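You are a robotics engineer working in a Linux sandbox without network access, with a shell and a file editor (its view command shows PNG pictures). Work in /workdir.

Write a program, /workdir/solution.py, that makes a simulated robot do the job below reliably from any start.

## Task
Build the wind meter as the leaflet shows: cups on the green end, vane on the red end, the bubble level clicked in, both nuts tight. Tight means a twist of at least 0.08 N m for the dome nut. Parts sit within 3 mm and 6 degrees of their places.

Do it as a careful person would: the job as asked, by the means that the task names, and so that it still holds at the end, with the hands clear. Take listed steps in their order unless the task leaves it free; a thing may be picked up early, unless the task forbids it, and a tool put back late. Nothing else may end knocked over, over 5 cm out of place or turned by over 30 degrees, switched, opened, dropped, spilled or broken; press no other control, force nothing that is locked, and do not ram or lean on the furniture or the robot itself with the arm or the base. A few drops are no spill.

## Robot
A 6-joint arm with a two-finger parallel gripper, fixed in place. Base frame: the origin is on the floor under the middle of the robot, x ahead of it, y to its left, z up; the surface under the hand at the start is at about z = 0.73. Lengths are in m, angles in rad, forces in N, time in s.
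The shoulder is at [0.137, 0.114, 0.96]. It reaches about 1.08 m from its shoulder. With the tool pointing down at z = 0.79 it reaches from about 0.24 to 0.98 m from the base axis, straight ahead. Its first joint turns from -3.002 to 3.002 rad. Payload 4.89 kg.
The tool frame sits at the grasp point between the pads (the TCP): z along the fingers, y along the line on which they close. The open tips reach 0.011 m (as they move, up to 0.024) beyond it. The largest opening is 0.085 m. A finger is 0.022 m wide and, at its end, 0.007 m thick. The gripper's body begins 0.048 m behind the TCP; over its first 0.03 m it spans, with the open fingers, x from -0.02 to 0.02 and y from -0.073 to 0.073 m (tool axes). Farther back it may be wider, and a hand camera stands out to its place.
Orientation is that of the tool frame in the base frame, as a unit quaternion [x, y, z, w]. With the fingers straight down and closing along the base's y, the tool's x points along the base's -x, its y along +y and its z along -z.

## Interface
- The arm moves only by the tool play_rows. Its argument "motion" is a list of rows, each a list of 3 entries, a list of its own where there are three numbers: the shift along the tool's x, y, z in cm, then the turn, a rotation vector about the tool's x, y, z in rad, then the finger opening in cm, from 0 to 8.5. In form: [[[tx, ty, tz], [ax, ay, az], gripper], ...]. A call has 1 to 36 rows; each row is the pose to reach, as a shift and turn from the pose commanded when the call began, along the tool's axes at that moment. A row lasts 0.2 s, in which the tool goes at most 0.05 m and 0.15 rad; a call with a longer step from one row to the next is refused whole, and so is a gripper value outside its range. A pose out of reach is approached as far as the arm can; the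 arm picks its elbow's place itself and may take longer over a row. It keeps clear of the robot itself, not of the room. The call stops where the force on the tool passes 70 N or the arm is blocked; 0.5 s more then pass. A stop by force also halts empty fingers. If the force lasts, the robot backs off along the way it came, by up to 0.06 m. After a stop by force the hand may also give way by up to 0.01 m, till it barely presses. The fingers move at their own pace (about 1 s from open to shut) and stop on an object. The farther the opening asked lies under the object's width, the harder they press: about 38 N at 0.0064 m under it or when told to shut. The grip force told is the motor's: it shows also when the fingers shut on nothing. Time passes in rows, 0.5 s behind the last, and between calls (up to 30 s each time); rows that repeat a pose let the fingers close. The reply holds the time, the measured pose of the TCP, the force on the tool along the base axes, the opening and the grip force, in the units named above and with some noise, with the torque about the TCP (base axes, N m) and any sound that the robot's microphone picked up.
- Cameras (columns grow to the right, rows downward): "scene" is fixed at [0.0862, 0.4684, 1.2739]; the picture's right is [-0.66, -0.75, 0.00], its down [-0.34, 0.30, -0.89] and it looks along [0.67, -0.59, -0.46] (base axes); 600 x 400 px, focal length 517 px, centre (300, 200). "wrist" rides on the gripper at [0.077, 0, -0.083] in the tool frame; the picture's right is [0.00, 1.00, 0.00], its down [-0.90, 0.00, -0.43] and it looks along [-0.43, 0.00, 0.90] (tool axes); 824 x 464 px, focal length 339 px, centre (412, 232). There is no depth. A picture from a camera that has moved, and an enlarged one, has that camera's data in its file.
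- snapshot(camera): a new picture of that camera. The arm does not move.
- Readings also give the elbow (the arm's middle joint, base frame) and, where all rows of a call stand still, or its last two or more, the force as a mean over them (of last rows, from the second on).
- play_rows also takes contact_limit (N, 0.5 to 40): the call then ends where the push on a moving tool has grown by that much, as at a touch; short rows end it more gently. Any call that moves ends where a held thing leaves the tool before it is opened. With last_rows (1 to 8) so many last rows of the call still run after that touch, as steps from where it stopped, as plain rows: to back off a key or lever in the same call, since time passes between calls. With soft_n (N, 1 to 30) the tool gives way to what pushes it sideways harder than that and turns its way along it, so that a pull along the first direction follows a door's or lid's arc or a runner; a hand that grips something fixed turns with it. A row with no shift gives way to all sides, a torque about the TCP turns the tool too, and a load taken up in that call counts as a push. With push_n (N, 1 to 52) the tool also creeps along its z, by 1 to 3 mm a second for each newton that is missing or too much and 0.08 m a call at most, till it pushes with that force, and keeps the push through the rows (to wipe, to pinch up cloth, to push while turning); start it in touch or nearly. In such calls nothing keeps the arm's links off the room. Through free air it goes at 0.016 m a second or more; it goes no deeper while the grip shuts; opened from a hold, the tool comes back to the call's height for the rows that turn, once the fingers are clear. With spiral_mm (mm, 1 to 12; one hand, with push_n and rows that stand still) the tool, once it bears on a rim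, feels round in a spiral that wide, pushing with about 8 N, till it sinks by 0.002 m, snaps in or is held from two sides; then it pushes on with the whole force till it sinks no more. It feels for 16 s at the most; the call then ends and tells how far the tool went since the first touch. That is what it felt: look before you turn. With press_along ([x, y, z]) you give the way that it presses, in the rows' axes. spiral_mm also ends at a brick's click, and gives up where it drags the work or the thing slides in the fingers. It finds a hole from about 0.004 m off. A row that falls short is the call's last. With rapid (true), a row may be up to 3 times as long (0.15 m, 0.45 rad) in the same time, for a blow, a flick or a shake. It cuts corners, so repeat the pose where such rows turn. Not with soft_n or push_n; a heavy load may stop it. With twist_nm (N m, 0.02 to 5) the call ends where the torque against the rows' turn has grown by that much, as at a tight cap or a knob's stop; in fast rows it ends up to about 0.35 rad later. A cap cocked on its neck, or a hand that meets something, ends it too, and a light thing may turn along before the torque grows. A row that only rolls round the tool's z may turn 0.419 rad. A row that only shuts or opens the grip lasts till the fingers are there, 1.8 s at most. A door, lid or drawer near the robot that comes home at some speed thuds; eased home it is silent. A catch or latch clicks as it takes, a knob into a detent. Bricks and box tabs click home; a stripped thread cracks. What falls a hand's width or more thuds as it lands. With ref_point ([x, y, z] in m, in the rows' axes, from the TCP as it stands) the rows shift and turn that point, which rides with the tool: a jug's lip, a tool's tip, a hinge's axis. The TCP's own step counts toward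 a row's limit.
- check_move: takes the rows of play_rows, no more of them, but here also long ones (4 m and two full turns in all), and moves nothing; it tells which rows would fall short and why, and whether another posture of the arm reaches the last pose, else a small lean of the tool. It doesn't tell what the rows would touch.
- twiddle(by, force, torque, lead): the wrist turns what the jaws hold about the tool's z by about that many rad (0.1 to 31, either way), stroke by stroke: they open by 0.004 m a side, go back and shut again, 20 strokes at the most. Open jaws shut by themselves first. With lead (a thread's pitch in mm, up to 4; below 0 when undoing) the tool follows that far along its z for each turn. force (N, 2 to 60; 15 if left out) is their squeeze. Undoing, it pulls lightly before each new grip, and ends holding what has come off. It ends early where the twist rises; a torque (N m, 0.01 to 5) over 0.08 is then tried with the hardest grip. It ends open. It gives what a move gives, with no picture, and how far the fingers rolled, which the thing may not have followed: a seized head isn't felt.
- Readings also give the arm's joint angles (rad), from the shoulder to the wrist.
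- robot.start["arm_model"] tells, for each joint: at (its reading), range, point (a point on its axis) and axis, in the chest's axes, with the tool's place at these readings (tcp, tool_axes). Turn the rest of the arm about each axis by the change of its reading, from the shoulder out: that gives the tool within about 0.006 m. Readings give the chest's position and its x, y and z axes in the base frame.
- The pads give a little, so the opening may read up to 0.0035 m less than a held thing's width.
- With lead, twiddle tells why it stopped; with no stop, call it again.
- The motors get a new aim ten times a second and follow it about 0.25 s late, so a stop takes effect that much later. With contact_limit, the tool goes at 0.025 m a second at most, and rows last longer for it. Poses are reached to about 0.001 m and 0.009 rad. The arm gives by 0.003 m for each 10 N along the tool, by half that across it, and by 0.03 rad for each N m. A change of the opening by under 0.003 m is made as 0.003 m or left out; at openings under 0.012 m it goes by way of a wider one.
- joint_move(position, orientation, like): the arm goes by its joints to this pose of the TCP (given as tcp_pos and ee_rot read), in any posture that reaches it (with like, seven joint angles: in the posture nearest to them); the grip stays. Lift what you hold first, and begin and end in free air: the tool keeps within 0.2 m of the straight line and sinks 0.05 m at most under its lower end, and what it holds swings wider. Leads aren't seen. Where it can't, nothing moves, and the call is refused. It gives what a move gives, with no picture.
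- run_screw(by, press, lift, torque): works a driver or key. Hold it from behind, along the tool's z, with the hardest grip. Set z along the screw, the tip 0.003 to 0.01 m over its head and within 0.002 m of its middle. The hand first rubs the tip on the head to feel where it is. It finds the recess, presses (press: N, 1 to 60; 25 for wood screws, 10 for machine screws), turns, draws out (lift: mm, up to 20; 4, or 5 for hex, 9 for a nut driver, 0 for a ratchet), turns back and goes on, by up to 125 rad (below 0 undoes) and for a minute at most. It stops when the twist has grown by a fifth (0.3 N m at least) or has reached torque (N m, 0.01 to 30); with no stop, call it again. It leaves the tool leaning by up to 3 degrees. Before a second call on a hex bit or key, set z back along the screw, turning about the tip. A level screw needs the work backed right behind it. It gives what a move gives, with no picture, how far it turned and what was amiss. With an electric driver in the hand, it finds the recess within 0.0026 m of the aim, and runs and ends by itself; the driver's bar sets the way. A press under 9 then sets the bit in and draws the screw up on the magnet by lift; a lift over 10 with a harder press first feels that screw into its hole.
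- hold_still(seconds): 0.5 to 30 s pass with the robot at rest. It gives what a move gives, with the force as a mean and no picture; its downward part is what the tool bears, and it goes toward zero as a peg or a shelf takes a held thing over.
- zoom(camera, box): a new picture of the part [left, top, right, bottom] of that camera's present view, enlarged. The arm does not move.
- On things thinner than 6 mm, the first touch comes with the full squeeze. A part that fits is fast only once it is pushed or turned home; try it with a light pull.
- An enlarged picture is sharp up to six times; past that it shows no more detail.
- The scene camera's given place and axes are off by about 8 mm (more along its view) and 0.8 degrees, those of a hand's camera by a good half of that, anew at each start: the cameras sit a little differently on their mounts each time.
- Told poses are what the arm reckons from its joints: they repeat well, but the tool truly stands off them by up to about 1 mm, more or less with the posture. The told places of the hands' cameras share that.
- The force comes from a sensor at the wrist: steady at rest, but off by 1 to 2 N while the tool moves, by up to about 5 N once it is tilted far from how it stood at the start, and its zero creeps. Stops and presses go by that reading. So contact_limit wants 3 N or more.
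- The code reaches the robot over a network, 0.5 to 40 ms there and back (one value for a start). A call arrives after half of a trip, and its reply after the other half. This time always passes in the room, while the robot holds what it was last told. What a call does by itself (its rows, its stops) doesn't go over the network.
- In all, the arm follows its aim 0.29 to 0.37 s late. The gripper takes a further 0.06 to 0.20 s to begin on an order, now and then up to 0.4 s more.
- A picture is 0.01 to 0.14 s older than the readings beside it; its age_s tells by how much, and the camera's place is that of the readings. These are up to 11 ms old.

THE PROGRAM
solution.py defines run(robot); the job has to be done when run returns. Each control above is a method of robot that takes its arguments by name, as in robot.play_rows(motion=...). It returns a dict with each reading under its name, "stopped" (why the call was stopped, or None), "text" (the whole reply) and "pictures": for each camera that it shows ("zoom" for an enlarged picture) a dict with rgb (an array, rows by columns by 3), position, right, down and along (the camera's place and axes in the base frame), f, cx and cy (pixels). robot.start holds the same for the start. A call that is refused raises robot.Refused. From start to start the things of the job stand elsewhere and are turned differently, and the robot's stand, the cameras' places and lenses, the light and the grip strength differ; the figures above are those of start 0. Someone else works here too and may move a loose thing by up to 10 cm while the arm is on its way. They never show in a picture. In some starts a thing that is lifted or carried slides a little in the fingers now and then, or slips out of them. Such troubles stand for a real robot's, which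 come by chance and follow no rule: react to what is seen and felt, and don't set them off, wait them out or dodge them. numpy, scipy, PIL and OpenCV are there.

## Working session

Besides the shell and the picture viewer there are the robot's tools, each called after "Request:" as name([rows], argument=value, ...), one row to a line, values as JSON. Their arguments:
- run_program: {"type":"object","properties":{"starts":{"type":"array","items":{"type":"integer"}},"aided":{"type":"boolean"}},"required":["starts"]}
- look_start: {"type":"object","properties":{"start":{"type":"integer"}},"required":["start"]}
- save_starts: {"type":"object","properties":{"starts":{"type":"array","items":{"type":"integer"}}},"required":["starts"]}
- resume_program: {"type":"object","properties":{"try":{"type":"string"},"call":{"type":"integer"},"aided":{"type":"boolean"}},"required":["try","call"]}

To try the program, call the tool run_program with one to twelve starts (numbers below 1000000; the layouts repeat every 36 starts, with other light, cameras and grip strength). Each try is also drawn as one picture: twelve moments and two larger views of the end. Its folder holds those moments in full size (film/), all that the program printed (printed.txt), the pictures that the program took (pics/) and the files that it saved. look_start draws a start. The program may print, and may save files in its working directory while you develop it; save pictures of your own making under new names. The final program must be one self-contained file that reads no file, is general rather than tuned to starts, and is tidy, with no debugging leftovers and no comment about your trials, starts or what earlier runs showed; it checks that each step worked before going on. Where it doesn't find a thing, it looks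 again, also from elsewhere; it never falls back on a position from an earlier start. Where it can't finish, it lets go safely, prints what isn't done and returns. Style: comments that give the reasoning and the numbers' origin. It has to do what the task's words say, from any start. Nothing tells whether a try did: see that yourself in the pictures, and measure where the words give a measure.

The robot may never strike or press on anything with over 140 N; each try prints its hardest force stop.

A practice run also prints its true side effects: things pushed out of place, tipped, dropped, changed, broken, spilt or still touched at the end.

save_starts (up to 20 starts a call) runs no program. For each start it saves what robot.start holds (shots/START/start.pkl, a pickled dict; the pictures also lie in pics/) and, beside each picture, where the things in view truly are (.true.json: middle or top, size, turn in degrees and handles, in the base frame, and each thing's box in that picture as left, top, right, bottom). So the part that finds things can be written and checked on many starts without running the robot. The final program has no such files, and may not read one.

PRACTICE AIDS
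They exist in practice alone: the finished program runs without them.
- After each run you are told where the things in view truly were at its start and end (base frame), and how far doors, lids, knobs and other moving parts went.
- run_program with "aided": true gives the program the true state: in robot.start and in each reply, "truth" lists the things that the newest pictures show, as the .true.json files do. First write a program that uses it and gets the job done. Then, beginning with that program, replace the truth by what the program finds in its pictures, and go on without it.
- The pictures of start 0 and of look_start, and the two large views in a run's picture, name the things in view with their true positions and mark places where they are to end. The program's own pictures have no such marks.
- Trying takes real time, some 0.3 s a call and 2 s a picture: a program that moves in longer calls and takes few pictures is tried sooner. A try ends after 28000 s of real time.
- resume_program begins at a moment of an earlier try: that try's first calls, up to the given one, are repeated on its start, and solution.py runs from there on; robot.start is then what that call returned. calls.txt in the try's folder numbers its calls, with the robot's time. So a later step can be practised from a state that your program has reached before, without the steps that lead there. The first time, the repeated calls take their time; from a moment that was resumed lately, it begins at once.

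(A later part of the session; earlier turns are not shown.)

```bash
cd /workdir/dev; sed -n 1,400p p8_job.py
```

```text
# ----------------------------------------------------------------------------------------
# The job
# ----------------------------------------------------------------------------------------

TIGHT = 0.14    # N m; the 0.08 asked for, and room for the wrist's sensor to read high
LEVEL_HEIGHT = 51.7 * MM


class End:
    """One end of the cross arm: its shaft, and the heights in mm at which its parts come to sit."""

    def __init__(self, offset, top, heights, sockets):
        self.offset, self.top = offset, top * MM
        self.heights = {shape: height * MM for shape, height in heights.items()}
        self.sockets = sockets      # what goes into the hub, by the socket's angle
        self.filled = {}
        self.tip = None             # where the shaft's tip is
        self.measured = False       # whether its height has been seen too
        self.parts = []

    def part(self, *shapes):
        return next((part for part in self.parts if part.shape in shapes), None)

    @property
    def rotor(self):
        """The hub and what stands in its sockets."""
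        return [part for part in self.parts if part.shape in HUBS + PEGGED]

    def seat(self, shape):
        return shift(self.tip + (self.heights[shape] - self.top) * Z)

    def free_sockets(self, shape):
        return [angle for angle, kind in self.sockets.items() if kind is shape and angle not in self.filled]


def socket_at(angle):
    """A part's place in a hub's frame."""
    return turn(angle * Z) @ shift([SOCKET_RADIUS, 0, HUB_FACE + STEM_HALF])


def about(point, angle):
    return shift(point) @ turn(angle * Z) @ shift(-point)


class Job(Hands):
    def __init__(self, robot):
        super().__init__(robot)
        self.green = End(GREEN, 135.6, {SPEED_SENSOR: 51.5, TALL_HOUSING: 51.8, BEARING: 98.4, CUP_HUB: 104.5,
                                        VANE_HUB: 104.5, NUT: 126.6}, {angle * DEG: CUP for angle in (0, 120, 240)})
        self.red = End(RED, 113.6, {DIRECTION_SENSOR: 51.5, SHORT_HOUSING: 51.8, BEARING: 76.4, VANE_HUB: 82.5,
                                    CUP_HUB: 82.5, NUT: 104.6}, {np.pi: TAIL, 0.0: POINTER})
        self.ends = self.green, self.red
        self.fitted = []
        self.overhung = []  # a shape for each time that a rotor was turned away from such a part

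    # Keeping track

    @property
    def cross_arm(self):
        return self.all(CROSS_ARM)[0]

    @property
    def north(self):
        """The way that the arrow on the cross arm points."""
        return heading(self.red.tip - self.green.tip)

    @property
    def loose(self):
        return [thing for thing in self.things if thing.shape in PARTS and thing not in self.fitted]

    @property
    def wanted(self):
        """The parts that should be lying about."""
        shapes = list(PARTS)
        for thing in self.fitted + [self.held] * bool(self.held):
            shapes.remove(thing.shape)
        return shapes

    def level_seat(self):
        return shift(np.mean([end.tip + (LEVEL_HEIGHT - end.top) * Z for end in self.ends], 0))

    def loose_parts(self, shape):
        """Those of a shape: first any that the cups will overhang, then lying ones, which like a free hub."""
        found = [thing for thing in self.loose if thing.shape is shape]
        sure = [thing for thing in found if thing.score > SURE]
        if not sure and (not found or shape in self.astray):
            sure = self.hunt(shape)
        found = sure or found
        if not found:
            raise Trouble(f"the {shape.name} is not in sight")
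        return sorted(found, key=lambda part: (min(length((part.place[:3, 3] - self.green.tip)[:2]), 0.16),
                                               part.place[2, 2] > 0.9, -self.space(part).tree.query(part.middle)[0]))

    def take_stock(self, views):
        plan = self.plan_of(views)
        self.things = take_stock(plan, FIXTURES, [])
        if not self.all(CROSS_ARM):
            raise Trouble("the cross arm is not in sight")
        self.things += take_stock(plan, PARTS, self.things) + [Thing(LOGGER, self.mat)]
        self.things += [Thing(BEARING_STAND, raised(t.place, -ORIGIN_HEIGHT[BEARING])) for t in self.all(BEARING)]
        for end in self.ends:
            end.tip = apply(self.cross_arm.place @ end.offset, end.top * Z)
        print("   stock", len(self.things), [(t.shape.name[:9], round(t.score, 2)) for t in self.things if t.score < 0.45])    #DEV

    def find_everything(self):
        views = self.first_views = self.first_survey()
        self.take_stock(views)
        if not any(self.calibrate_on(bearing, views)
                   for bearing in sorted(self.all(BEARING), key=lambda thing: length(thing.middle - self.arm.base))):
            raise Trouble("the camera could not be squared up")
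        self.take_stock(views)
        if len(self.loose) < len(PARTS):
            self.survey_again(20 * DEG)

    def survey_again(self, slant=0.0):
        """Find all things anew that are not fitted. Gives the views."""
        views = self.overview(slant)
        for found in take_stock(self.plan_of(views), FIXTURES, []):
            for known in self.all(found.shape) or [found]:
                if found.shape is CROSS_ARM:
                    # Once the housings are on, its two ends look alike.
                    place = found.place @ turn((found.place[:3, 0] @ known.place[:3, 0] < 0) * np.pi * Z)
                    if length(apply(place, CROSS_ARM.skin) - known.points).max() > 4 * MM:
                        self.move_assembly(place @ inverse(known.place))
                    for end in self.ends:
                        miss = (apply(place, end.offset[:3, 3]) - end.tip) * (1, 1, 0)
                        if length(miss) > 5 * MM:
                            self.note_tip(end, end.tip + miss)
                else:
                    self.things = [thing for thing in self.things if thing is not known] + [found]
        kept = [thing for thing in self.things if thing not in self.loose]
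        plan = self.plan_of(views, [self.cross_arm] + self.fitted)
        self.things = kept + take_stock(plan, self.wanted, [t for t in kept if t.shape is not BEARING_STAND], self.refuted)
        print("   again", len(self.loose), "of", len(self.wanted), [(t.shape.name[:9], round(t.score, 2)) for t in self.loose if t.score < 0.45])    #DEV
        return views

    def move_assembly(self, change):
        for thing in [self.cross_arm] + self.fitted:
            thing.place = change @ thing.place
        for end in self.ends:
            end.tip = apply(change, end.tip)

    def note_tip(self, end, tip):
        for part in end.parts:
            part.place = shift(tip - end.tip) @ part.place
        end.tip = tip
        middle = (self.green.tip + self.red.tip) / 2
        self.cross_arm.place = shift([*middle[:2], MAT_TOP]) @ turn(self.north * Z)

    def note_turn(self, end, angle):
        for part in end.rotor:
            part.place = about(end.tip, angle) @ part.place

    def note_fitted(self, part, seat, end):
        part.place, part.score = seat, 1.0
        self.fitted.append(part)
        end.parts.append(part)

    def note_loose(self, part, end):
        self.fitted.remove(part)
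        end.parts.remove(part)
        end.filled = {angle: other for angle, other in end.filled.items() if other is not part}

    def find_tip(self, end, near):
        """Look at a shaft's tip, and a bearing that sits on it: twice, unless its height is known."""
        place, views = shift(end.tip), []
        shape = assembled("tip", [(SHAFT_TIP, SAME)] + [(BEARING, inverse(place) @ part.place) for part in end.parts
                                                         if part.shape is BEARING and part.middle[2] > end.tip[2] - 12 * MM])
        points = apply(place, shape.skin[shape.skin[:, 2] > -9 * MM])
        for slant in (0,) if end.measured else (30 * DEG, 0):
            views.append(self.look_at([self.cross_arm] + end.parts, points, near, slant, views, distance=0.14))
            views[-1].covers = end.rotor[:1]
            place = locate_tip(views[-1], shape, place)
        place, met = fit(views, shape, place, slack([3, 3, 0.1 if end.measured else 2], 0.01), 0.6 * MM * len(views))
        print("   tip", round(met, 2), show(place)[:3], "moved", (place[:3, 3] - end.tip) / MM); tile("tip", views, shape, place)    #DEV
        if met < (0.5 if end.measured else 0.38):   # two views may disagree by half a millimetre
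            raise Trouble("the tip of a shaft is not where it was")
        end.measured = True
        self.note_tip(end, place[:3, 3])

    def find_rotor(self, end, near):
        """Look from two sides at a hub, which may have turned on its shaft. Gives the views."""
        hub, views = end.rotor[0], []
        top = end.part(NUT) or Thing(SHAFT_TIP, shift(end.tip))
        whole = assembled("rotor", [(part.shape, inverse(hub.place) @ part.place) for part in end.rotor + [top]])
        place, points = hub.place, hub.middle + 1.4 * (hub.points - hub.middle)
        for slant in (0, 35 * DEG):
            views.append(self.look_at([self.cross_arm] + end.parts, points, near, slant, views))
            if len(views) == 1:
                place = locate(views, whole, place, 6 * MM, 60 * DEG if hub.shape is CUP_HUB else np.pi)[0]
        place, met = locate(views, whole, place, 2 * MM, 4 * DEG)
        if len(end.filled) < len(end.sockets):
            # Parts droop in their sockets, so the hub alone gives the last tenths.
            for view in views:
                view.covers = [Thing(part.shape, place @ inverse(hub.place) @ part.place) for part in end.rotor[1:]]
            place, met = fit(views, hub.shape, place, slack([2, 2, 0.5], [0.05, 0.05, 3]))
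        print("   rotor", round(met, 2), show(place), "moved", show(inverse(hub.place) @ place)); tile("rotor", views, hub.shape if len(end.filled) < len(end.sockets) else whole, place)    #DEV
        if met < 0.3:
            raise Trouble(f"the {hub.shape.name} is not where it was")
        self.note_turn(end, heading(place[:3, 0]) - heading(hub.place[:3, 0]))
        self.note_tip(end, end.tip + (place[:3, 3] - hub.place[:3, 3]) * (1, 1, 0))
        return views

    def find_dropped(self, part):
        """Whether a part that slipped out just over its shaft, socket or seat has dropped in there."""
        shape = part.shape
        seats = [(self.level_seat(), 3 * MM, None, None)] * (shape is LEVEL)
        for end in self.ends:
            seats += [(end.rotor[0].place @ socket_at(angle), 5 * MM, end, angle) for angle in end.free_sockets(shape)]
            if shape in end.heights:
                lowest = shift(end.tip - 5 * MM * Z) if shape in (BEARING, NUT) else end.seat(shape)
                seats.append((lowest, end.tip[2] + 6 * MM - lowest[2, 3], end, None))
        seat, travel, end, socket = min(seats, key=lambda entry: length((entry[0] - part.place)[:2, 3]))
        if length((seat - part.place)[:2, 3]) > 10 * MM:
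            return False
        if shape in PEGGED:
            end.filled[socket] = part
            self.note_fitted(part, seat, end)
            self.check_plugged(end, socket, part)
            return True
        middle = shift(seat[:3, 3] + travel / 2 * Z) @ turn(heading(part.place[:3, 0]) * Z)
        places = spread(middle, (shift, Z, travel / 2 + MM, MM), (shift, X, 3 * MM, MM), (shift, Y, 3 * MM, MM))
        points, views = np.r_[apply(places[0], shape.skin), apply(places[-1], shape.skin)], []
        near = shift(part.middle + 50 * MM * Z) @ pointing_down(self.arm.bearing(part.middle))
        for slant in (35 * DEG, 10 * DEG):
            views.append(self.look_at([part, self.cross_arm] + self.fitted, points, near, slant, views))
        place, met = search(views, shape, places[rate_places(views, shape, places, MM).argmax()],
                            slack(1, [3, 3, 12 if shape in HUBS else 0.01]))
        print("   dropped", shape.name, round(met, 2), show(inverse(seat) @ place)); tile("dropped %.2f" % met, views, shape, place)    #DEV
        if met < 0.42:
            return False
        part.place, part.score = shift(place[:3, 3]) @ turn(heading(place[:3, 0]) * Z), 1.0
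        if end:
            self.note_fitted(part, part.place, end)
        return True

    def over(self, end):
        return shift(end.tip + 60 * MM * Z) @ pointing_down(self.arm.bearing(end.tip))

    # Moves that several steps share

    def plan_pick(self, shape, grips, seats, travel, spared=()):
        """A part that can be taken to one of the seats, its grip and the seat's number."""
        for _ in range(5):
            parts = self.loose_parts(shape)
            for part in parts:
                self.inspect(part)
                choice = (shape in PEGGED or part.place[2, 2] > 0.99) and self.choose_grip(part, grips, seats, travel, spared)
                if choice:
                    return part, *choice
            overhanging = [end for end in self.ends for other in end.rotor[1:]
                           if length((other.points - parts[0].middle)[:, :2]).min() < 0.11]
            if overhanging and self.holders(parts[0]) and self.overhung.count(shape) < 3:
                self.overhung.append(shape)
                self.turn_rotor(overhanging[0], 45 * DEG)
                raise Trouble(f"the {overhanging[0].rotor[0].shape.name} had to be turned out of the way")
            if not any(self.lay_nearer(part) for part in parts):
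                self.drag_clear(parts[0])
                self.survey_again()
        raise Trouble(f"there is no room to take the {shape.name}")

    def carry(self, shape, grips, ends, seat, travel, yaws=YAWS):
        """Take a round part, unless it is in the hand already, and hold it just over its way in.

        seat is a function, as the cross arm is looked at on the way. Gives the place aimed at.
        """
        if self.held and self.held.shape is not shape:
            self.put_aside()
        if not self.held:
            self.take(*self.plan_pick(shape, grips, [(seat() @ turn(yaw * Z), 0) for yaw in yaws], travel)[:2])
        turned = turn(yaws[self.choose_seat([seat() @ turn(yaw * Z) for yaw in yaws], travel)] * Z)
        for end in ends:
            self.find_tip(end, self.hand_for(raised(seat() @ turned, travel + 20 * MM)))
        place = seat() @ turned
        self.go(self.hand_for(raised(place, travel + 15 * MM)))
        self.check_held()
        self.arm.settle(self.hand_for(raised(place, travel + 3 * MM)))
        return place

    def slide_down(self, shape, grips, end, seat, yaws=YAWS):
        """Carry a part to a shaft that it slides on freely, and lower it to its seat. Gives that."""
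        travel = max(end.tip[2] - seat()[2, 3], 0)
        place = self.carry(shape, grips, [end], seat, travel, yaws)
        # The rows are short where the bore meets the tip and, 10 mm on, the step at the thread's end.
        bore = travel - 20 * MM * (shape in (TALL_HOUSING, SHORT_HOUSING))
        stages = (bore + 3 * MM, 3 * MM), (max(bore - 16 * MM, 5 * MM), 1.5 * MM), (5 * MM, 3 * MM), (-5 * MM, 1 * MM)
        self.lower(place, stages, 2 * MM, bore - 3 * MM, self.north)
        return place

    def take_back(self, part, end, grips):
        """Take hold of a part that has dropped onto a shaft."""
        seat = raised(part.place, end.seat(part.shape)[2, 3] - part.place[2, 3])
        choice = self.choose_grip(part, grips, [(seat, 0)], end.tip[2] - seat[2, 3])
        if not choice:
            raise Trouble(f"there is no room to take the {part.shape.name}")
        self.grasp(part, choice[0])
        self.note_loose(part, end)

    def push(self, height, hardest, end=None, sound=None):
        """Push down toward a height, 2.5 mm or about 5 N at a time. Gives how far short the tool stayed.

        A thing that slid is home, or caught, once it stands 16 N more. The cross arm starts to
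        tip at 8 N on an end, 65 mm outside its foot; aiming inward holds it up by its shaft.
        """
        arm = self.arm
        arm.move(rest=2)
        start, first, force, sliding = arm.aim, arm.place[:3, 3], 0.0, np.inf
        inward = unit((self.cross_arm.middle - end.tip) * (1, 1, 0)) if end else np.zeros(3)
        depth, step, tipped = 0.0, 2.5 * MM, 0.0
        for _ in range(40):
            before, depth = arm.place[2, 3], depth + step
            lever = 65 * MM / (before - MAT_TOP - 20 * MM)
            tipped += max((first - arm.place[:3, 3]) @ inward - 1.2 * MM, 0)
            aside = (max(force - 4, 0) * lever / STIFFNESS + min(tipped, 4 * MM)) * inward
            stopped = arm.move(shift(aside - depth * Z) @ start, step=5 * MM, rest=2)
            force, short, gone = arm.force[2] - arm.zero[2], arm.place[2, 3] - height, before - arm.place[2, 3]
            print("      push %.1f" % (short / MM), arm.force - arm.zero, (arm.place[:3, 3] - first) @ inward / MM, arm.width, re.findall("ft_torque: (.*)", arm.told)[-1:])    #DEV
            slides = gone > 0.7 * step and force > 8
            step, sliding = 5 * MM if slides and short > 11 * MM else 2.5 * MM, force if slides else sliding
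            if stopped or force > min(hardest, sliding + 16) or short < -3 * MM or (sound and sound in arm.told):
                break
        self.ease(raised(start, arm.place[2, 3] - first[2] + 0.5 * MM))
        return short

    def ease(self, aim):
        """Take the load off: rise while the cross arm springs back, then follow it if its foot has slid."""
        arm = self.arm
        for _ in range(7):
            arm.move(aim, step=5 * MM, rest=2)
            load = arm.force - arm.zero
            print("      eased", load, arm.place[:3, 3] / MM, arm.width)    #DEV
            if load[2] > 2.5:
                aim = raised(aim, (load[2] - 1) / STIFFNESS)
            elif length(load[:2]) > 2:
                aim = shift(load * (1, 1, 0) / (1.4 * STIFFNESS)) @ aim
            else:
                return

    def tips_over(self, top, clear):
        """Bring the shut fingertips clear above top, whose y is the line to close on. Gives the hand on it."""
        arm = self.arm
        hands = [top @ pads_on(0, yaw, 0, 0, 0) for yaw in (0, np.pi)]
        hands = [hand for hand in hands if arm.solve(raised(hand, clear)) is not None]
        if not hands:
            raise Trouble("there is no room to press")
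        hand = min(hands, key=lambda h: abs(arm.solve(raised(h, clear))[5] - arm.joints[5]))
        self.go(raised(hand, clear), 0)
        return hand

    def press_with_tips(self, hand, hardest, end=None, sound=None):
        """From above, touch what stands at hand, push on it and come back up."""
        arm = self.arm
        clear = arm.aim[2, 3] - hand[2, 3]
        arm.settle(raised(hand, clear))
        arm.feel(-(clear + 2 * MM) * Z, step=2 * MM)
        print("   tips touch %.1f" % ((arm.place[2, 3] - hand[2, 3]) / MM), arm.width)    #DEV
        short = self.push(hand[2, 3], hardest, end, sound)
        self.rise(clear - short)
        return short

    def turn_rotor(self, end, angle):
        """Turn a hub on its shaft by its rim. The pads sit 6 mm toward a socket, clear of the other two."""
        arm, hub, space = self.arm, end.rotor[0], self.space(*end.rotor)
        width = HOLDS[hub.shape][0] * MM
        options = []
        for socket, yaw, lean in itertools.product(end.sockets, (0, np.pi), LEANS[:5]):
            hand = hub.place @ turn(socket * Z) @ shift(6 * MM * X) @ pads_on(7 * MM, yaw, lean, width, 0)
            path = [about(hub.place[:3, 3], share * angle) @ hand for share in np.linspace(0, 1, 13)]
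            joints = [arm.solve(raised(hand, 40 * MM)) for hand in path]
            if (all(j is not None for j in joints) and np.abs(np.diff(joints, axis=0)).max() < 1
                    and min(hand_gap(path[0], width + PLAY, part.points) for part in end.rotor) > 1.5 * MM
                    and min(space.gap(hand, width + PLAY) for hand in path) > 1.5 * MM):
                options.append((10 * abs(lean) + abs(joints[0][5] - arm.joints[5]), path))
        if not options:
            raise Trouble(f"the {hub.shape.name} cannot be turned")
        path = min(options, key=lambda option: option[0])[1]
        self.go(raised(path[0], 40 * MM), width + PLAY)
        arm.move(raised(path[0], 28 * MM))
        if not arm.feel(-28 * MM * Z, step=3 * MM):
            arm.grip(width - SQUEEZE)
            arm.move(*path[1:], rest=2, twist_nm=0.3)
            print("   turned", np.degrees(angle), arm.width, arm.force, re.findall("ft_torque.*", arm.told)[-2:])    #DEV
            self.note_turn(end, heading(arm.place[:3, 1]) - heading(path[0][:3, 1]))
            arm.grip(width + PLAY)
        self.rise(path[0][2, 3] + 40 * MM - arm.aim[2, 3])

    # The steps

    def bring_near(self):
        """Slide the cross arm in a little if the fingers cannot point straight down over a shaft."""
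        arm, cross_arm, width = self.arm, self.cross_arm, 28 * MM

        def in_reach(change, spare=5 * MM):
            change = shift(spare * level_way(arm.bearing(cross_arm.middle))) @ change
            tips = [apply(change, end.tip) for end in self.ends]
            return all(arm.solve(shift(tip + 63 * MM * Z) @ pointing_down(arm.bearing(tip))) is not None for tip in tips)

        if in_reach(SAME):
```

```bash
cd /workdir/dev; sed -n 400,765p p8_job.py; cat p9_run.py
```

```text
        if in_reach(SAME):
            return
        space, middle, inward = self.space(cross_arm), cross_arm.place[:3, 3], arm.bearing(cross_arm.middle) + np.pi
        # It stays within 4 cm and 24 degrees of where it stood.
        moves = sorted(itertools.product(np.arange(0, 41, 5) * MM, np.arange(-75, 76, 25) * DEG, np.arange(-24, 25, 3) * DEG),
                       key=lambda move: length(np.divide(move, (50 * MM, 10, 30 * DEG))))
        hands = [cross_arm.place @ pads_on(38 * MM, yaw, lean, width, 0) for lean in LEANS[:3] for yaw in (0, np.pi)]
        for way, veer, turned in moves:
            changes = [shift(share * way * level_way(inward + veer)) @ about(middle, share * turned) for share in (0, 0.5, 1)]
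            if in_reach(changes[-1], 8 * MM) and all(
                    space.tree.query(apply(change, cross_arm.points))[0].min() > 4 * MM for change in changes[1:]):
                hand = next((hand for hand in hands if arm.solve(raised(hand, 40 * MM)) is not None
                             and all(space.gap(change @ hand, width + PLAY) > 4 * MM for change in changes)), None)
                if hand is not None:
                    break
        else:
            raise Trouble("there is no room to bring the cross arm within reach")
        print("   bring", way, np.degrees([veer, turned]))    #DEV
        self.go(raised(hand, 40 * MM), width + PLAY)
        arm.move(raised(hand, 22 * MM))
        if arm.feel(-22 * MM * Z, step=3 * MM) or abs(arm.grip(width - SQUEEZE) - width) > 3 * MM:
            arm.grip(width + PLAY)
            self.rise(30 * MM)
            raise Trouble("the fingers missed the cross arm")
        before = arm.place
        arm.move(raised(hand, 2 * MM), raised(changes[-1] @ hand, 2 * MM), changes[-1] @ hand, step=4 * MM, rest=2)
        print("   dragged", show(inverse(changes[-1] @ hand) @ arm.place), arm.force)    #DEV
        self.move_assembly(changes[-1] if length((arm.place - changes[-1] @ before)[:3, 3]) < 3 * MM else SAME)
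        arm.grip(width + PLAY)
        self.rise(40 * MM)
        self.first_views = self.survey_again()
        if not in_reach(SAME, 2 * MM):
            raise Trouble("the cross arm did not come within reach")

    def click_level_in(self):
        arm = self.arm
        for _ in range(3):
            place = self.carry(LEVEL, round_grips(LEVEL), self.ends, self.level_seat, 3 * MM)
            arm.told = ""
            self.push(self.hand_for(place)[2, 3] + 1.5 * MM, 45, sound="snap")
            level = self.let_go(25 * MM)
            if "snap" not in arm.told:
                # The fingers may slide along it before it clicks; their tips cannot.
                level.place = raised(place, 1.5 * MM)
                self.inspect(level)
                if length((level.place - place)[:2, 3]) > 3 * MM:
                    continue
                hand = self.tips_over(raised(self.cross_arm.place, place[2, 3] + 12 * MM - MAT_TOP), 12 * MM)
                if self.press_with_tips(raised(hand, -0.5 * MM), 55, sound="snap") > 1 * MM and "snap" not in arm.told:
                    continue
            level.place = place
            self.fitted.append(level)
            return
        raise Trouble("the bubble level does not click in")

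    def slide_on(self, shape, end):
        """Sensors, housings and hubs slide freely down their shaft, so one that was dropped on it may be home."""
        dropped = end.part(shape)
        if dropped:
            if dropped.place[2, 3] < end.seat(shape)[2, 3] + 2 * MM:
                return
            self.take_back(dropped, end, round_grips(shape))
            self.draw_off(end)
        yaws = {VANE_HUB: [self.north], CUP_HUB: self.arm.bearing(end.tip) + np.array([90, 210, 330]) * DEG}.get(shape, YAWS)
        seat = self.slide_down(shape, round_grips(shape), end, lambda: end.seat(shape), yaws)
        self.note_fitted(self.let_go(end.top - end.heights[shape] + 15 * MM), seat, end)

    def start_bearing(self, end):
        """Press a bearing onto the tip with 11 N.

        If the hand gives sooner, the bearing either slides on easily or has missed the tip and rolls between the pads.
        """
        arm, travel = self.arm, end.top - end.heights[BEARING]
        place = self.carry(BEARING, round_grips(BEARING, LEANS[:3]), [end], lambda: raised(end.seat(BEARING), travel - MM), MM)
        arm.feel(-7 * MM * Z)
        if self.push(arm.place[2, 3] + 0.5 * MM, 11, end) < -3 * MM:
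            view = self.look_in_hand(BEARING, arm.place @ self.held.place)
            seen, met = search([view], BEARING, view.hand @ self.held.place, slack([1, 1, 2], [12, 12, 0.01]))
            print("   started", round(met, 2), show(seen), show(inverse(view.hand @ self.held.place) @ seen)); tile("started", [view], BEARING, seen)    #DEV
            if met > 0.4 and seen[2, 2] < np.cos(15 * DEG):     # on the shaft it tilts by about 6 degrees at most
                self.held.place, self.fit_to_use, end.measured = inverse(view.hand) @ seen, False, False
                self.rise(20 * MM)
                raise Misfit("the ball bearing has missed the tip of its shaft")
        self.note_fitted(self.let_go(18 * MM), place, end)

    def press_bearing_on(self, end, drift):
        """It takes up to 30 N all the way: more than the pads hold, and a fingertip would cock it.

        So it is only started on the tip, and then driven home with the other end's hub.
        """
        if end.part(drift):
            self.take_back(end.part(drift), end, BOSS_GRIPS)
            self.lift_from_bearing(end)
        elif end.part(BEARING):
            self.find_tip(end, self.over(end))
        else:
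            self.start_bearing(end)
        bearing = end.part(BEARING)
        for tries in range(5):
            height = self.bearing_height(end)
            if height < 1.5 * MM:
                bearing.place = end.seat(BEARING)
                return
            if height < 4.5 * MM and tries % 2:
                self.put_aside()
                self.centre_housing(end)
            self.slide_down(drift, BOSS_GRIPS, end, lambda: raised(end.seat(BEARING), height + 6 * MM))
            self.drive(end)
            self.lift_from_bearing(end)
        raise Trouble("the ball bearing is not home")

    def drive(self, end):
        """Push a bearing down with the hub that rests on it.

        Until the shaft has entered the hub, only friction of about 0.3 passes the inward force
        on, and a tight bearing needs up to 0.5. So the hub first leans: by the 6 degrees of the
        bearing's play, more if that gains little. The strokes are too short to tip the cross arm far.
        """
        arm, lean, leaning, before = self.arm, 6 * DEG, 0.0, np.inf
        axis = unit(np.cross(self.cross_arm.middle - end.tip, Z))
        for _ in range(8):
            face = apply(arm.place, self.held.place[:3, 3])
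            threaded = face[2] < end.tip[2] - 3 * MM
            if face[2] > before - 2 * MM:
                lean = min(lean + 3 * DEG, 12 * DEG)
            for angle in lean * np.array([0] if threaded else [1, 0.7, 0.4, 0]):
                hand = shift(face) @ turn((angle - leaning) * axis) @ shift(-face) @ arm.aim
                if arm.solve(hand) is not None:
                    break
            arm.move(hand)
            print("   stroke", threaded, np.degrees(angle), (face - end.tip) / MM)    #DEV
            leaning, before = angle, face[2]
            stroke = face[2] - 6 * MM - end.seat(BEARING)[2, 3] if threaded else 2 * MM
            self.push(arm.place[2, 3] - stroke, 48, end)
            if threaded:
                return
        self.ease(shift(face) @ turn(-leaning * axis) @ shift(-face) @ arm.aim)

    def lift_from_bearing(self, end):
        end.part(BEARING).place = place = shift(apply(self.arm.place @ self.held.place, -6 * MM * Z))
        end.tip = np.r_[place[:2, 3], end.tip[2]]
        self.draw_off(end)
        self.find_tip(end, self.arm.aim)

    def draw_off(self, end):
        """Lift the held part off its shaft.

        A push leaves it strained between the pads, so it would bind, and 3 N would lift the
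        cross arm with it. Letting go for a moment sets it square.
        """
        arm, low, width = self.arm, raised(self.arm.aim, 0.5 * MM), self.arm.opening + SQUEEZE
        height = max(end.tip[2] - (arm.place @ self.held.place)[2, 3], 0) + 12 * MM
        count = int(height / (6 * MM)) + 1
        for aside in [np.zeros(3)] + ASIDE[:4]:
            arm.move(low, step=2 * MM)
            arm.loaded = False
            arm.move(shift(aside) @ low, opening=width + 5 * MM, rest=4)
            arm.grip(width - SQUEEZE)
            arm.loaded = True
            for _ in range(count):
                self.rise(height / count, rest=2)
                print("      drawn", arm.force - arm.zero, arm.width)    #DEV
                if arm.force[2] < arm.zero[2] - 2.5:
                    break
            else:
                return
        arm.move(raised(low, height), step=2 * MM)

    def bearing_height(self, end):
        """How far a bearing stands over its seat. Under load the arm's own height tells that too loosely."""
        bearing, seat, travel = end.part(BEARING), end.seat(BEARING), end.top - end.heights[BEARING]
        points = np.r_[apply(seat, BEARING.skin), apply(raised(seat, travel), BEARING.skin)]
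        view = self.look_at([self.cross_arm] + end.parts, points, self.arm.aim, 35 * DEG)
        places = spread(raised(seat, travel / 2), (shift, Z, travel / 2 + 1 * MM, 0.5 * MM))
        place = places[rate_places([view], BEARING, places, 0.8 * MM).argmax()]
        if place[2, 3] < seat[2, 3] + travel / 2:
            place[:2, 3] = fit([view], SHAFT_TIP, shift(end.tip), slack([1, 1, 0.05], 0.01))[0][:2, 3]
        bearing.place, met = fit([view], BEARING, place, slack([0.2, 0.2, 2], 0.01))
        print("   bearing", round(met, 2), show(inverse(seat) @ bearing.place)); tile("bearing", [view], BEARING, bearing.place)    #DEV
        if met < 0.4:
            self.note_loose(bearing, end)
            self.note_lost(bearing)
            raise Trouble("the ball bearing did not stay on its shaft")
        return bearing.place[2, 3] - seat[2, 3]

    def centre_housing(self, end):
        """A housing has more play on its shaft than the bearing has in its recess, whose rim may so be in the way."""
        arm, housing = self.arm, end.part(TALL_HOUSING, SHORT_HOUSING)
        space, (width, tips) = self.space(*end.parts), np.array(HOLDS[housing.shape]) * MM
        hands = [housing.place @ pads_on(tips, yaw, lean, width) for yaw in YAWS for lean in LEANS[:3]]
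        hand = max(hands, key=lambda hand: self.merit(space, hand, width, 50 * MM, MAT_TOP) + 9 * abs(hand[2, 2]))
        self.go(raised(hand, 65 * MM), width + PLAY)
        if not arm.feel(-65 * MM * Z, step=4 * MM):
            arm.grip(width - SQUEEZE)
            if self.rub(self.north, -2 * MM):
                arm.move(hand, step=1 * MM)
            arm.grip(width + PLAY)
        self.rise(hand[2, 3] + 65 * MM - arm.aim[2, 3])
        self.find_tip(end, arm.aim)

    def plug_in(self, shape, end, count=1):
        """Stand a cup, the tail or the pointer in a socket, unless so many are there already."""
        if sum(part.shape is shape for part in end.parts) < count:
            self.stand_in_socket(shape, end)
        else:
            self.find_rotor(end, self.over(end))
        self.check_plugged(end, *list(end.filled.items())[-1])

    def stand_in_socket(self, shape, end):
        arm, hub = self.arm, end.rotor[0]
        free = end.free_sockets(shape)
        if not self.held:
            turns = np.arange(-180, 180, 15) * DEG
            options = list(itertools.product(free, turns))
            seats = [(hub.place @ socket_at(angle + turned), (3 + abs(turned)) * bool(turned)) for angle, turned in options]
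            # The hub may be turned first, so its other parts count as they stand to the socket.
            others = np.concatenate([apply(inverse(socket_at(free[0])) @ socket_at(angle), kind.skin)
                                     for angle, kind in end.sockets.items() if angle != free[0]])
            grips = [grip for grip in stem_grips(shape) if hand_gap(grip.hand, grip.width + PLAY, others) > 3 * MM]
            part, grip, number = self.plan_pick(shape, grips, seats, 2 * PEG_DEPTH, end.rotor[1:])
            if options[number][1]:
                self.turn_rotor(end, options[number][1])
                self.inspect(part)
            self.take(part, grip)
        angle = free[self.choose_seat([hub.place @ socket_at(angle) for angle in free], 2 * PEG_DEPTH)]
        self.find_rotor(end, self.hand_for(raised(hub.place @ socket_at(angle), 40 * MM)))
        seat = hub.place @ socket_at(angle)
        self.go(self.hand_for(raised(seat, 32 * MM)))
        self.check_held()
        arm.settle(self.hand_for(raised(seat, PEG_DEPTH + 5 * MM)))
        # Once the peg's 1.2 mm chamfer is in, the hub turns with it until the two squares agree.
        self.lower(seat, ((-4 * MM, 1 * MM),), 4.5 * MM, PEG_DEPTH - 0.5 * MM, heading(seat[:3, 1]))
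        end.filled[angle] = self.let_go(30 * MM)
        self.note_fitted(end.filled[angle], seat, end)

    def check_plugged(self, end, angle, part):
        """A part's play lets it droop by some 5 degrees, which lifts its head by 1 mm, until the nut is on."""
        hub = end.rotor[0]
        for _ in range(2):
            try:
                self.inspect(part, [2, 4, 6])
            except Trouble:
                self.note_loose(part, end)
                raise
            seen, part.place = part.place, hub.place @ socket_at(angle)
            self.note_turn(end, wrap(heading(seen[:3, 0]) - heading(part.place[:3, 0])))
            off = inverse(part.place) @ seen
            print("   sits", show(off))    #DEV
            if length(off[:2, 3]) < 3.5 * MM and off[2, 3] < 2.5 * MM and off[2, 2] > np.cos(11 * DEG):
                return
            self.press_with_tips(self.tips_over(part.place @ shift([4 * MM, 0, STEM_HALF]), 22 * MM), 10, end)
        raise Trouble(f"the {part.shape.name} does not sit in its socket")

    def align(self, end):
        """Turn a rotor as the leaflet draws it: a cup toward the middle, the pointer along the arrow."""
        hub = end.rotor[0]
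        for _ in range(3):
            self.find_rotor(end, self.over(end))
            angle = wrap(self.north - heading(hub.place[:3, 0]), 2 * np.pi / (3 if hub.shape is CUP_HUB else 1))
            print("   off north %.1f" % np.degrees(angle))    #DEV
            if abs(angle) < 3 * DEG:
                return
            self.turn_rotor(end, angle)

    def screw_nut_on(self, end):
        """The thread takes six turns, after which the twist rises."""
        arm, width, travel = self.arm, HOLDS[NUT][0] * MM, end.top - end.heights[NUT]
        if not end.part(NUT):
            seat = self.carry(NUT, round_grips(NUT, LEANS[:1]), [end], lambda: end.seat(NUT), travel)
            arm.feel(-9 * MM * Z)
            print("   nut touch", show(inverse(seat) @ arm.place @ self.held.place))    #DEV
            arm.move(raised(arm.aim, -1.5 * MM))
            self.things.append(self.held)
            self.note_fitted(self.held, raised(seat, 6 * MM), end)
            self.held, arm.loaded = None, False
        else:
            hand = shift(end.part(NUT).place[:3, 3]) @ pads_on(3 * MM, arm.bearing(end.tip), 0, width)
            self.go(raised(hand, 25 * MM), width + PLAY)
            if arm.feel(-25 * MM * Z, step=3 * MM):
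                self.rise(25 * MM)
                raise Trouble("the fingers met something at a dome nut")
        nut, turned, stopped = end.part(NUT), 0.0, None
        for _ in range(6):
            rolled, stopped = arm.twiddle(min(31, 52 - turned), TIGHT)
            turned += rolled
            if stopped or turned > 48:
                break
        arm.grip(max(arm.width, width + PLAY))
        self.rise(30 * MM)
        nut.place = end.seat(NUT)
        views = self.find_rotor(end, self.over(end))
        places = spread(raised(end.seat(NUT), 3 * MM), (shift, Z, 5 * MM, 0.3 * MM))
        nut.place, met = fit(views, NUT, places[rate_places(views, NUT, places, 0.3 * MM).argmax()], slack([1, 1, 1], 0.01))
        print("   nut", round(met, 2), round(turned, 1), stopped, show(inverse(end.seat(NUT)) @ nut.place)); tile("nut", views, NUT, nut.place)    #DEV
        if met < 0.3:
            self.note_loose(nut, end)
            self.note_lost(nut)
            raise Trouble("a dome nut did not stay on its shaft")
        if "twist" not in (stopped or "") or nut.place[2, 3] - end.seat(NUT)[2, 3] > 2 * MM:
            raise Trouble("a dome nut is not tight")

    def steps(self):
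        """The leaflet's steps, in its order."""
        green, red = self.ends
        return [("find the parts", self.find_everything),
                ("bring the cross arm within reach", self.bring_near),
                ("click the bubble level in", self.click_level_in),
                ("put the speed sensor on", self.slide_on, SPEED_SENSOR, green),
                ("put the direction sensor on", self.slide_on, DIRECTION_SENSOR, red),
                ("put the tall housing on", self.slide_on, TALL_HOUSING, green),
                ("put the short housing on", self.slide_on, SHORT_HOUSING, red),
                ("press the green end's bearing on", self.press_bearing_on, green, VANE_HUB),
                ("press the red end's bearing on", self.press_bearing_on, red, CUP_HUB),
                ("put the cup hub on", self.slide_on, CUP_HUB, green),
                ("put the vane hub on", self.slide_on, VANE_HUB, red),
                ("plug the first cup in", self.plug_in, CUP, green, 1),
                ("plug the second cup in", self.plug_in, CUP, green, 2),
                ("plug the third cup in", self.plug_in, CUP, green, 3),
                ("plug the tail in", self.plug_in, TAIL, red),
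                ("plug the pointer in", self.plug_in, POINTER, red),
                ("turn the cups as drawn", self.align, green),
                ("turn the vane as drawn", self.align, red),
                ("screw the green end's nut tight", self.screw_nut_on, green),
                ("screw the red end's nut tight", self.screw_nut_on, red)]

    def attempt(self, step, *arguments):
        """Do a step, and again after a trouble. The bench is looked over from a new side each time."""
        last = None
        for slant in np.r_[0, np.tile([0, 20, -12, 10], 3)] * DEG:
            try:
                if last:
                    self.recover(last, slant)
                return step(*arguments)
            except (Trouble, self.arm.robot.Refused) as trouble:
                print(f"Trouble: {trouble}")
                last = trouble
        raise Trouble(last)

    def recover(self, trouble, slant):
        """Make sure of what is in doubt. A part that is still held gets one more try, and is then taken afresh."""
        arm, part = self.arm, self.held
        if part:
            # One that is on a shaft or in a socket is best left there.
            origin = apply(arm.place, part.place[:3, 3])
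            sunk = max(end.tip[2] - origin[2] if length((end.tip - origin)[:2]) < 17 * MM else 0 for end in self.ends)
            if sunk > 0 or not arm.holding:
                self.note_lost(self.let_go(sunk + 15 * MM))
                if self.find_dropped(part):
                    return
                self.things.remove(part)
        if self.all(CROSS_ARM) and not (self.held and isinstance(trouble, Misfit)):
            self.survey_again(slant)
        if not self.fit_to_use:
            self.put_aside()
        self.fit_to_use = False

    def put_aside(self):
        if self.held and self.arm.holding:
            places = self.spare_places(self.held)
            self.set_down(places[self.choose_seat([place for place, _ in places], 10 * MM, [cost for _, cost in places])][0])

    def withdraw(self):
        """Lay down what the hand still holds, and stand clear of the work."""
        self.put_aside()
        spot = self.arm.base + 0.45 * level_way(heading(self.arm.place[:3, 3] - self.arm.base)) + 0.07 * Z
        self.go(shift(spot) @ pointing_down(self.arm.bearing(spot)))


def run(robot):
    job = Job(robot)
    steps = job.steps()
    try:
        while steps:
            job.attempt(*steps[0][1:])
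            print(f"Done: {steps.pop(0)[0]}.")
        print("The wind meter is built.")
    except Trouble as trouble:
        print(f"Giving up, as {trouble}. Not done: {'; '.join(step[0] for step in steps)}.")
    try:
        job.withdraw()
    except (Trouble, robot.Refused) as trouble:
        print(f"The hand stays where it is, as {trouble}.")
```

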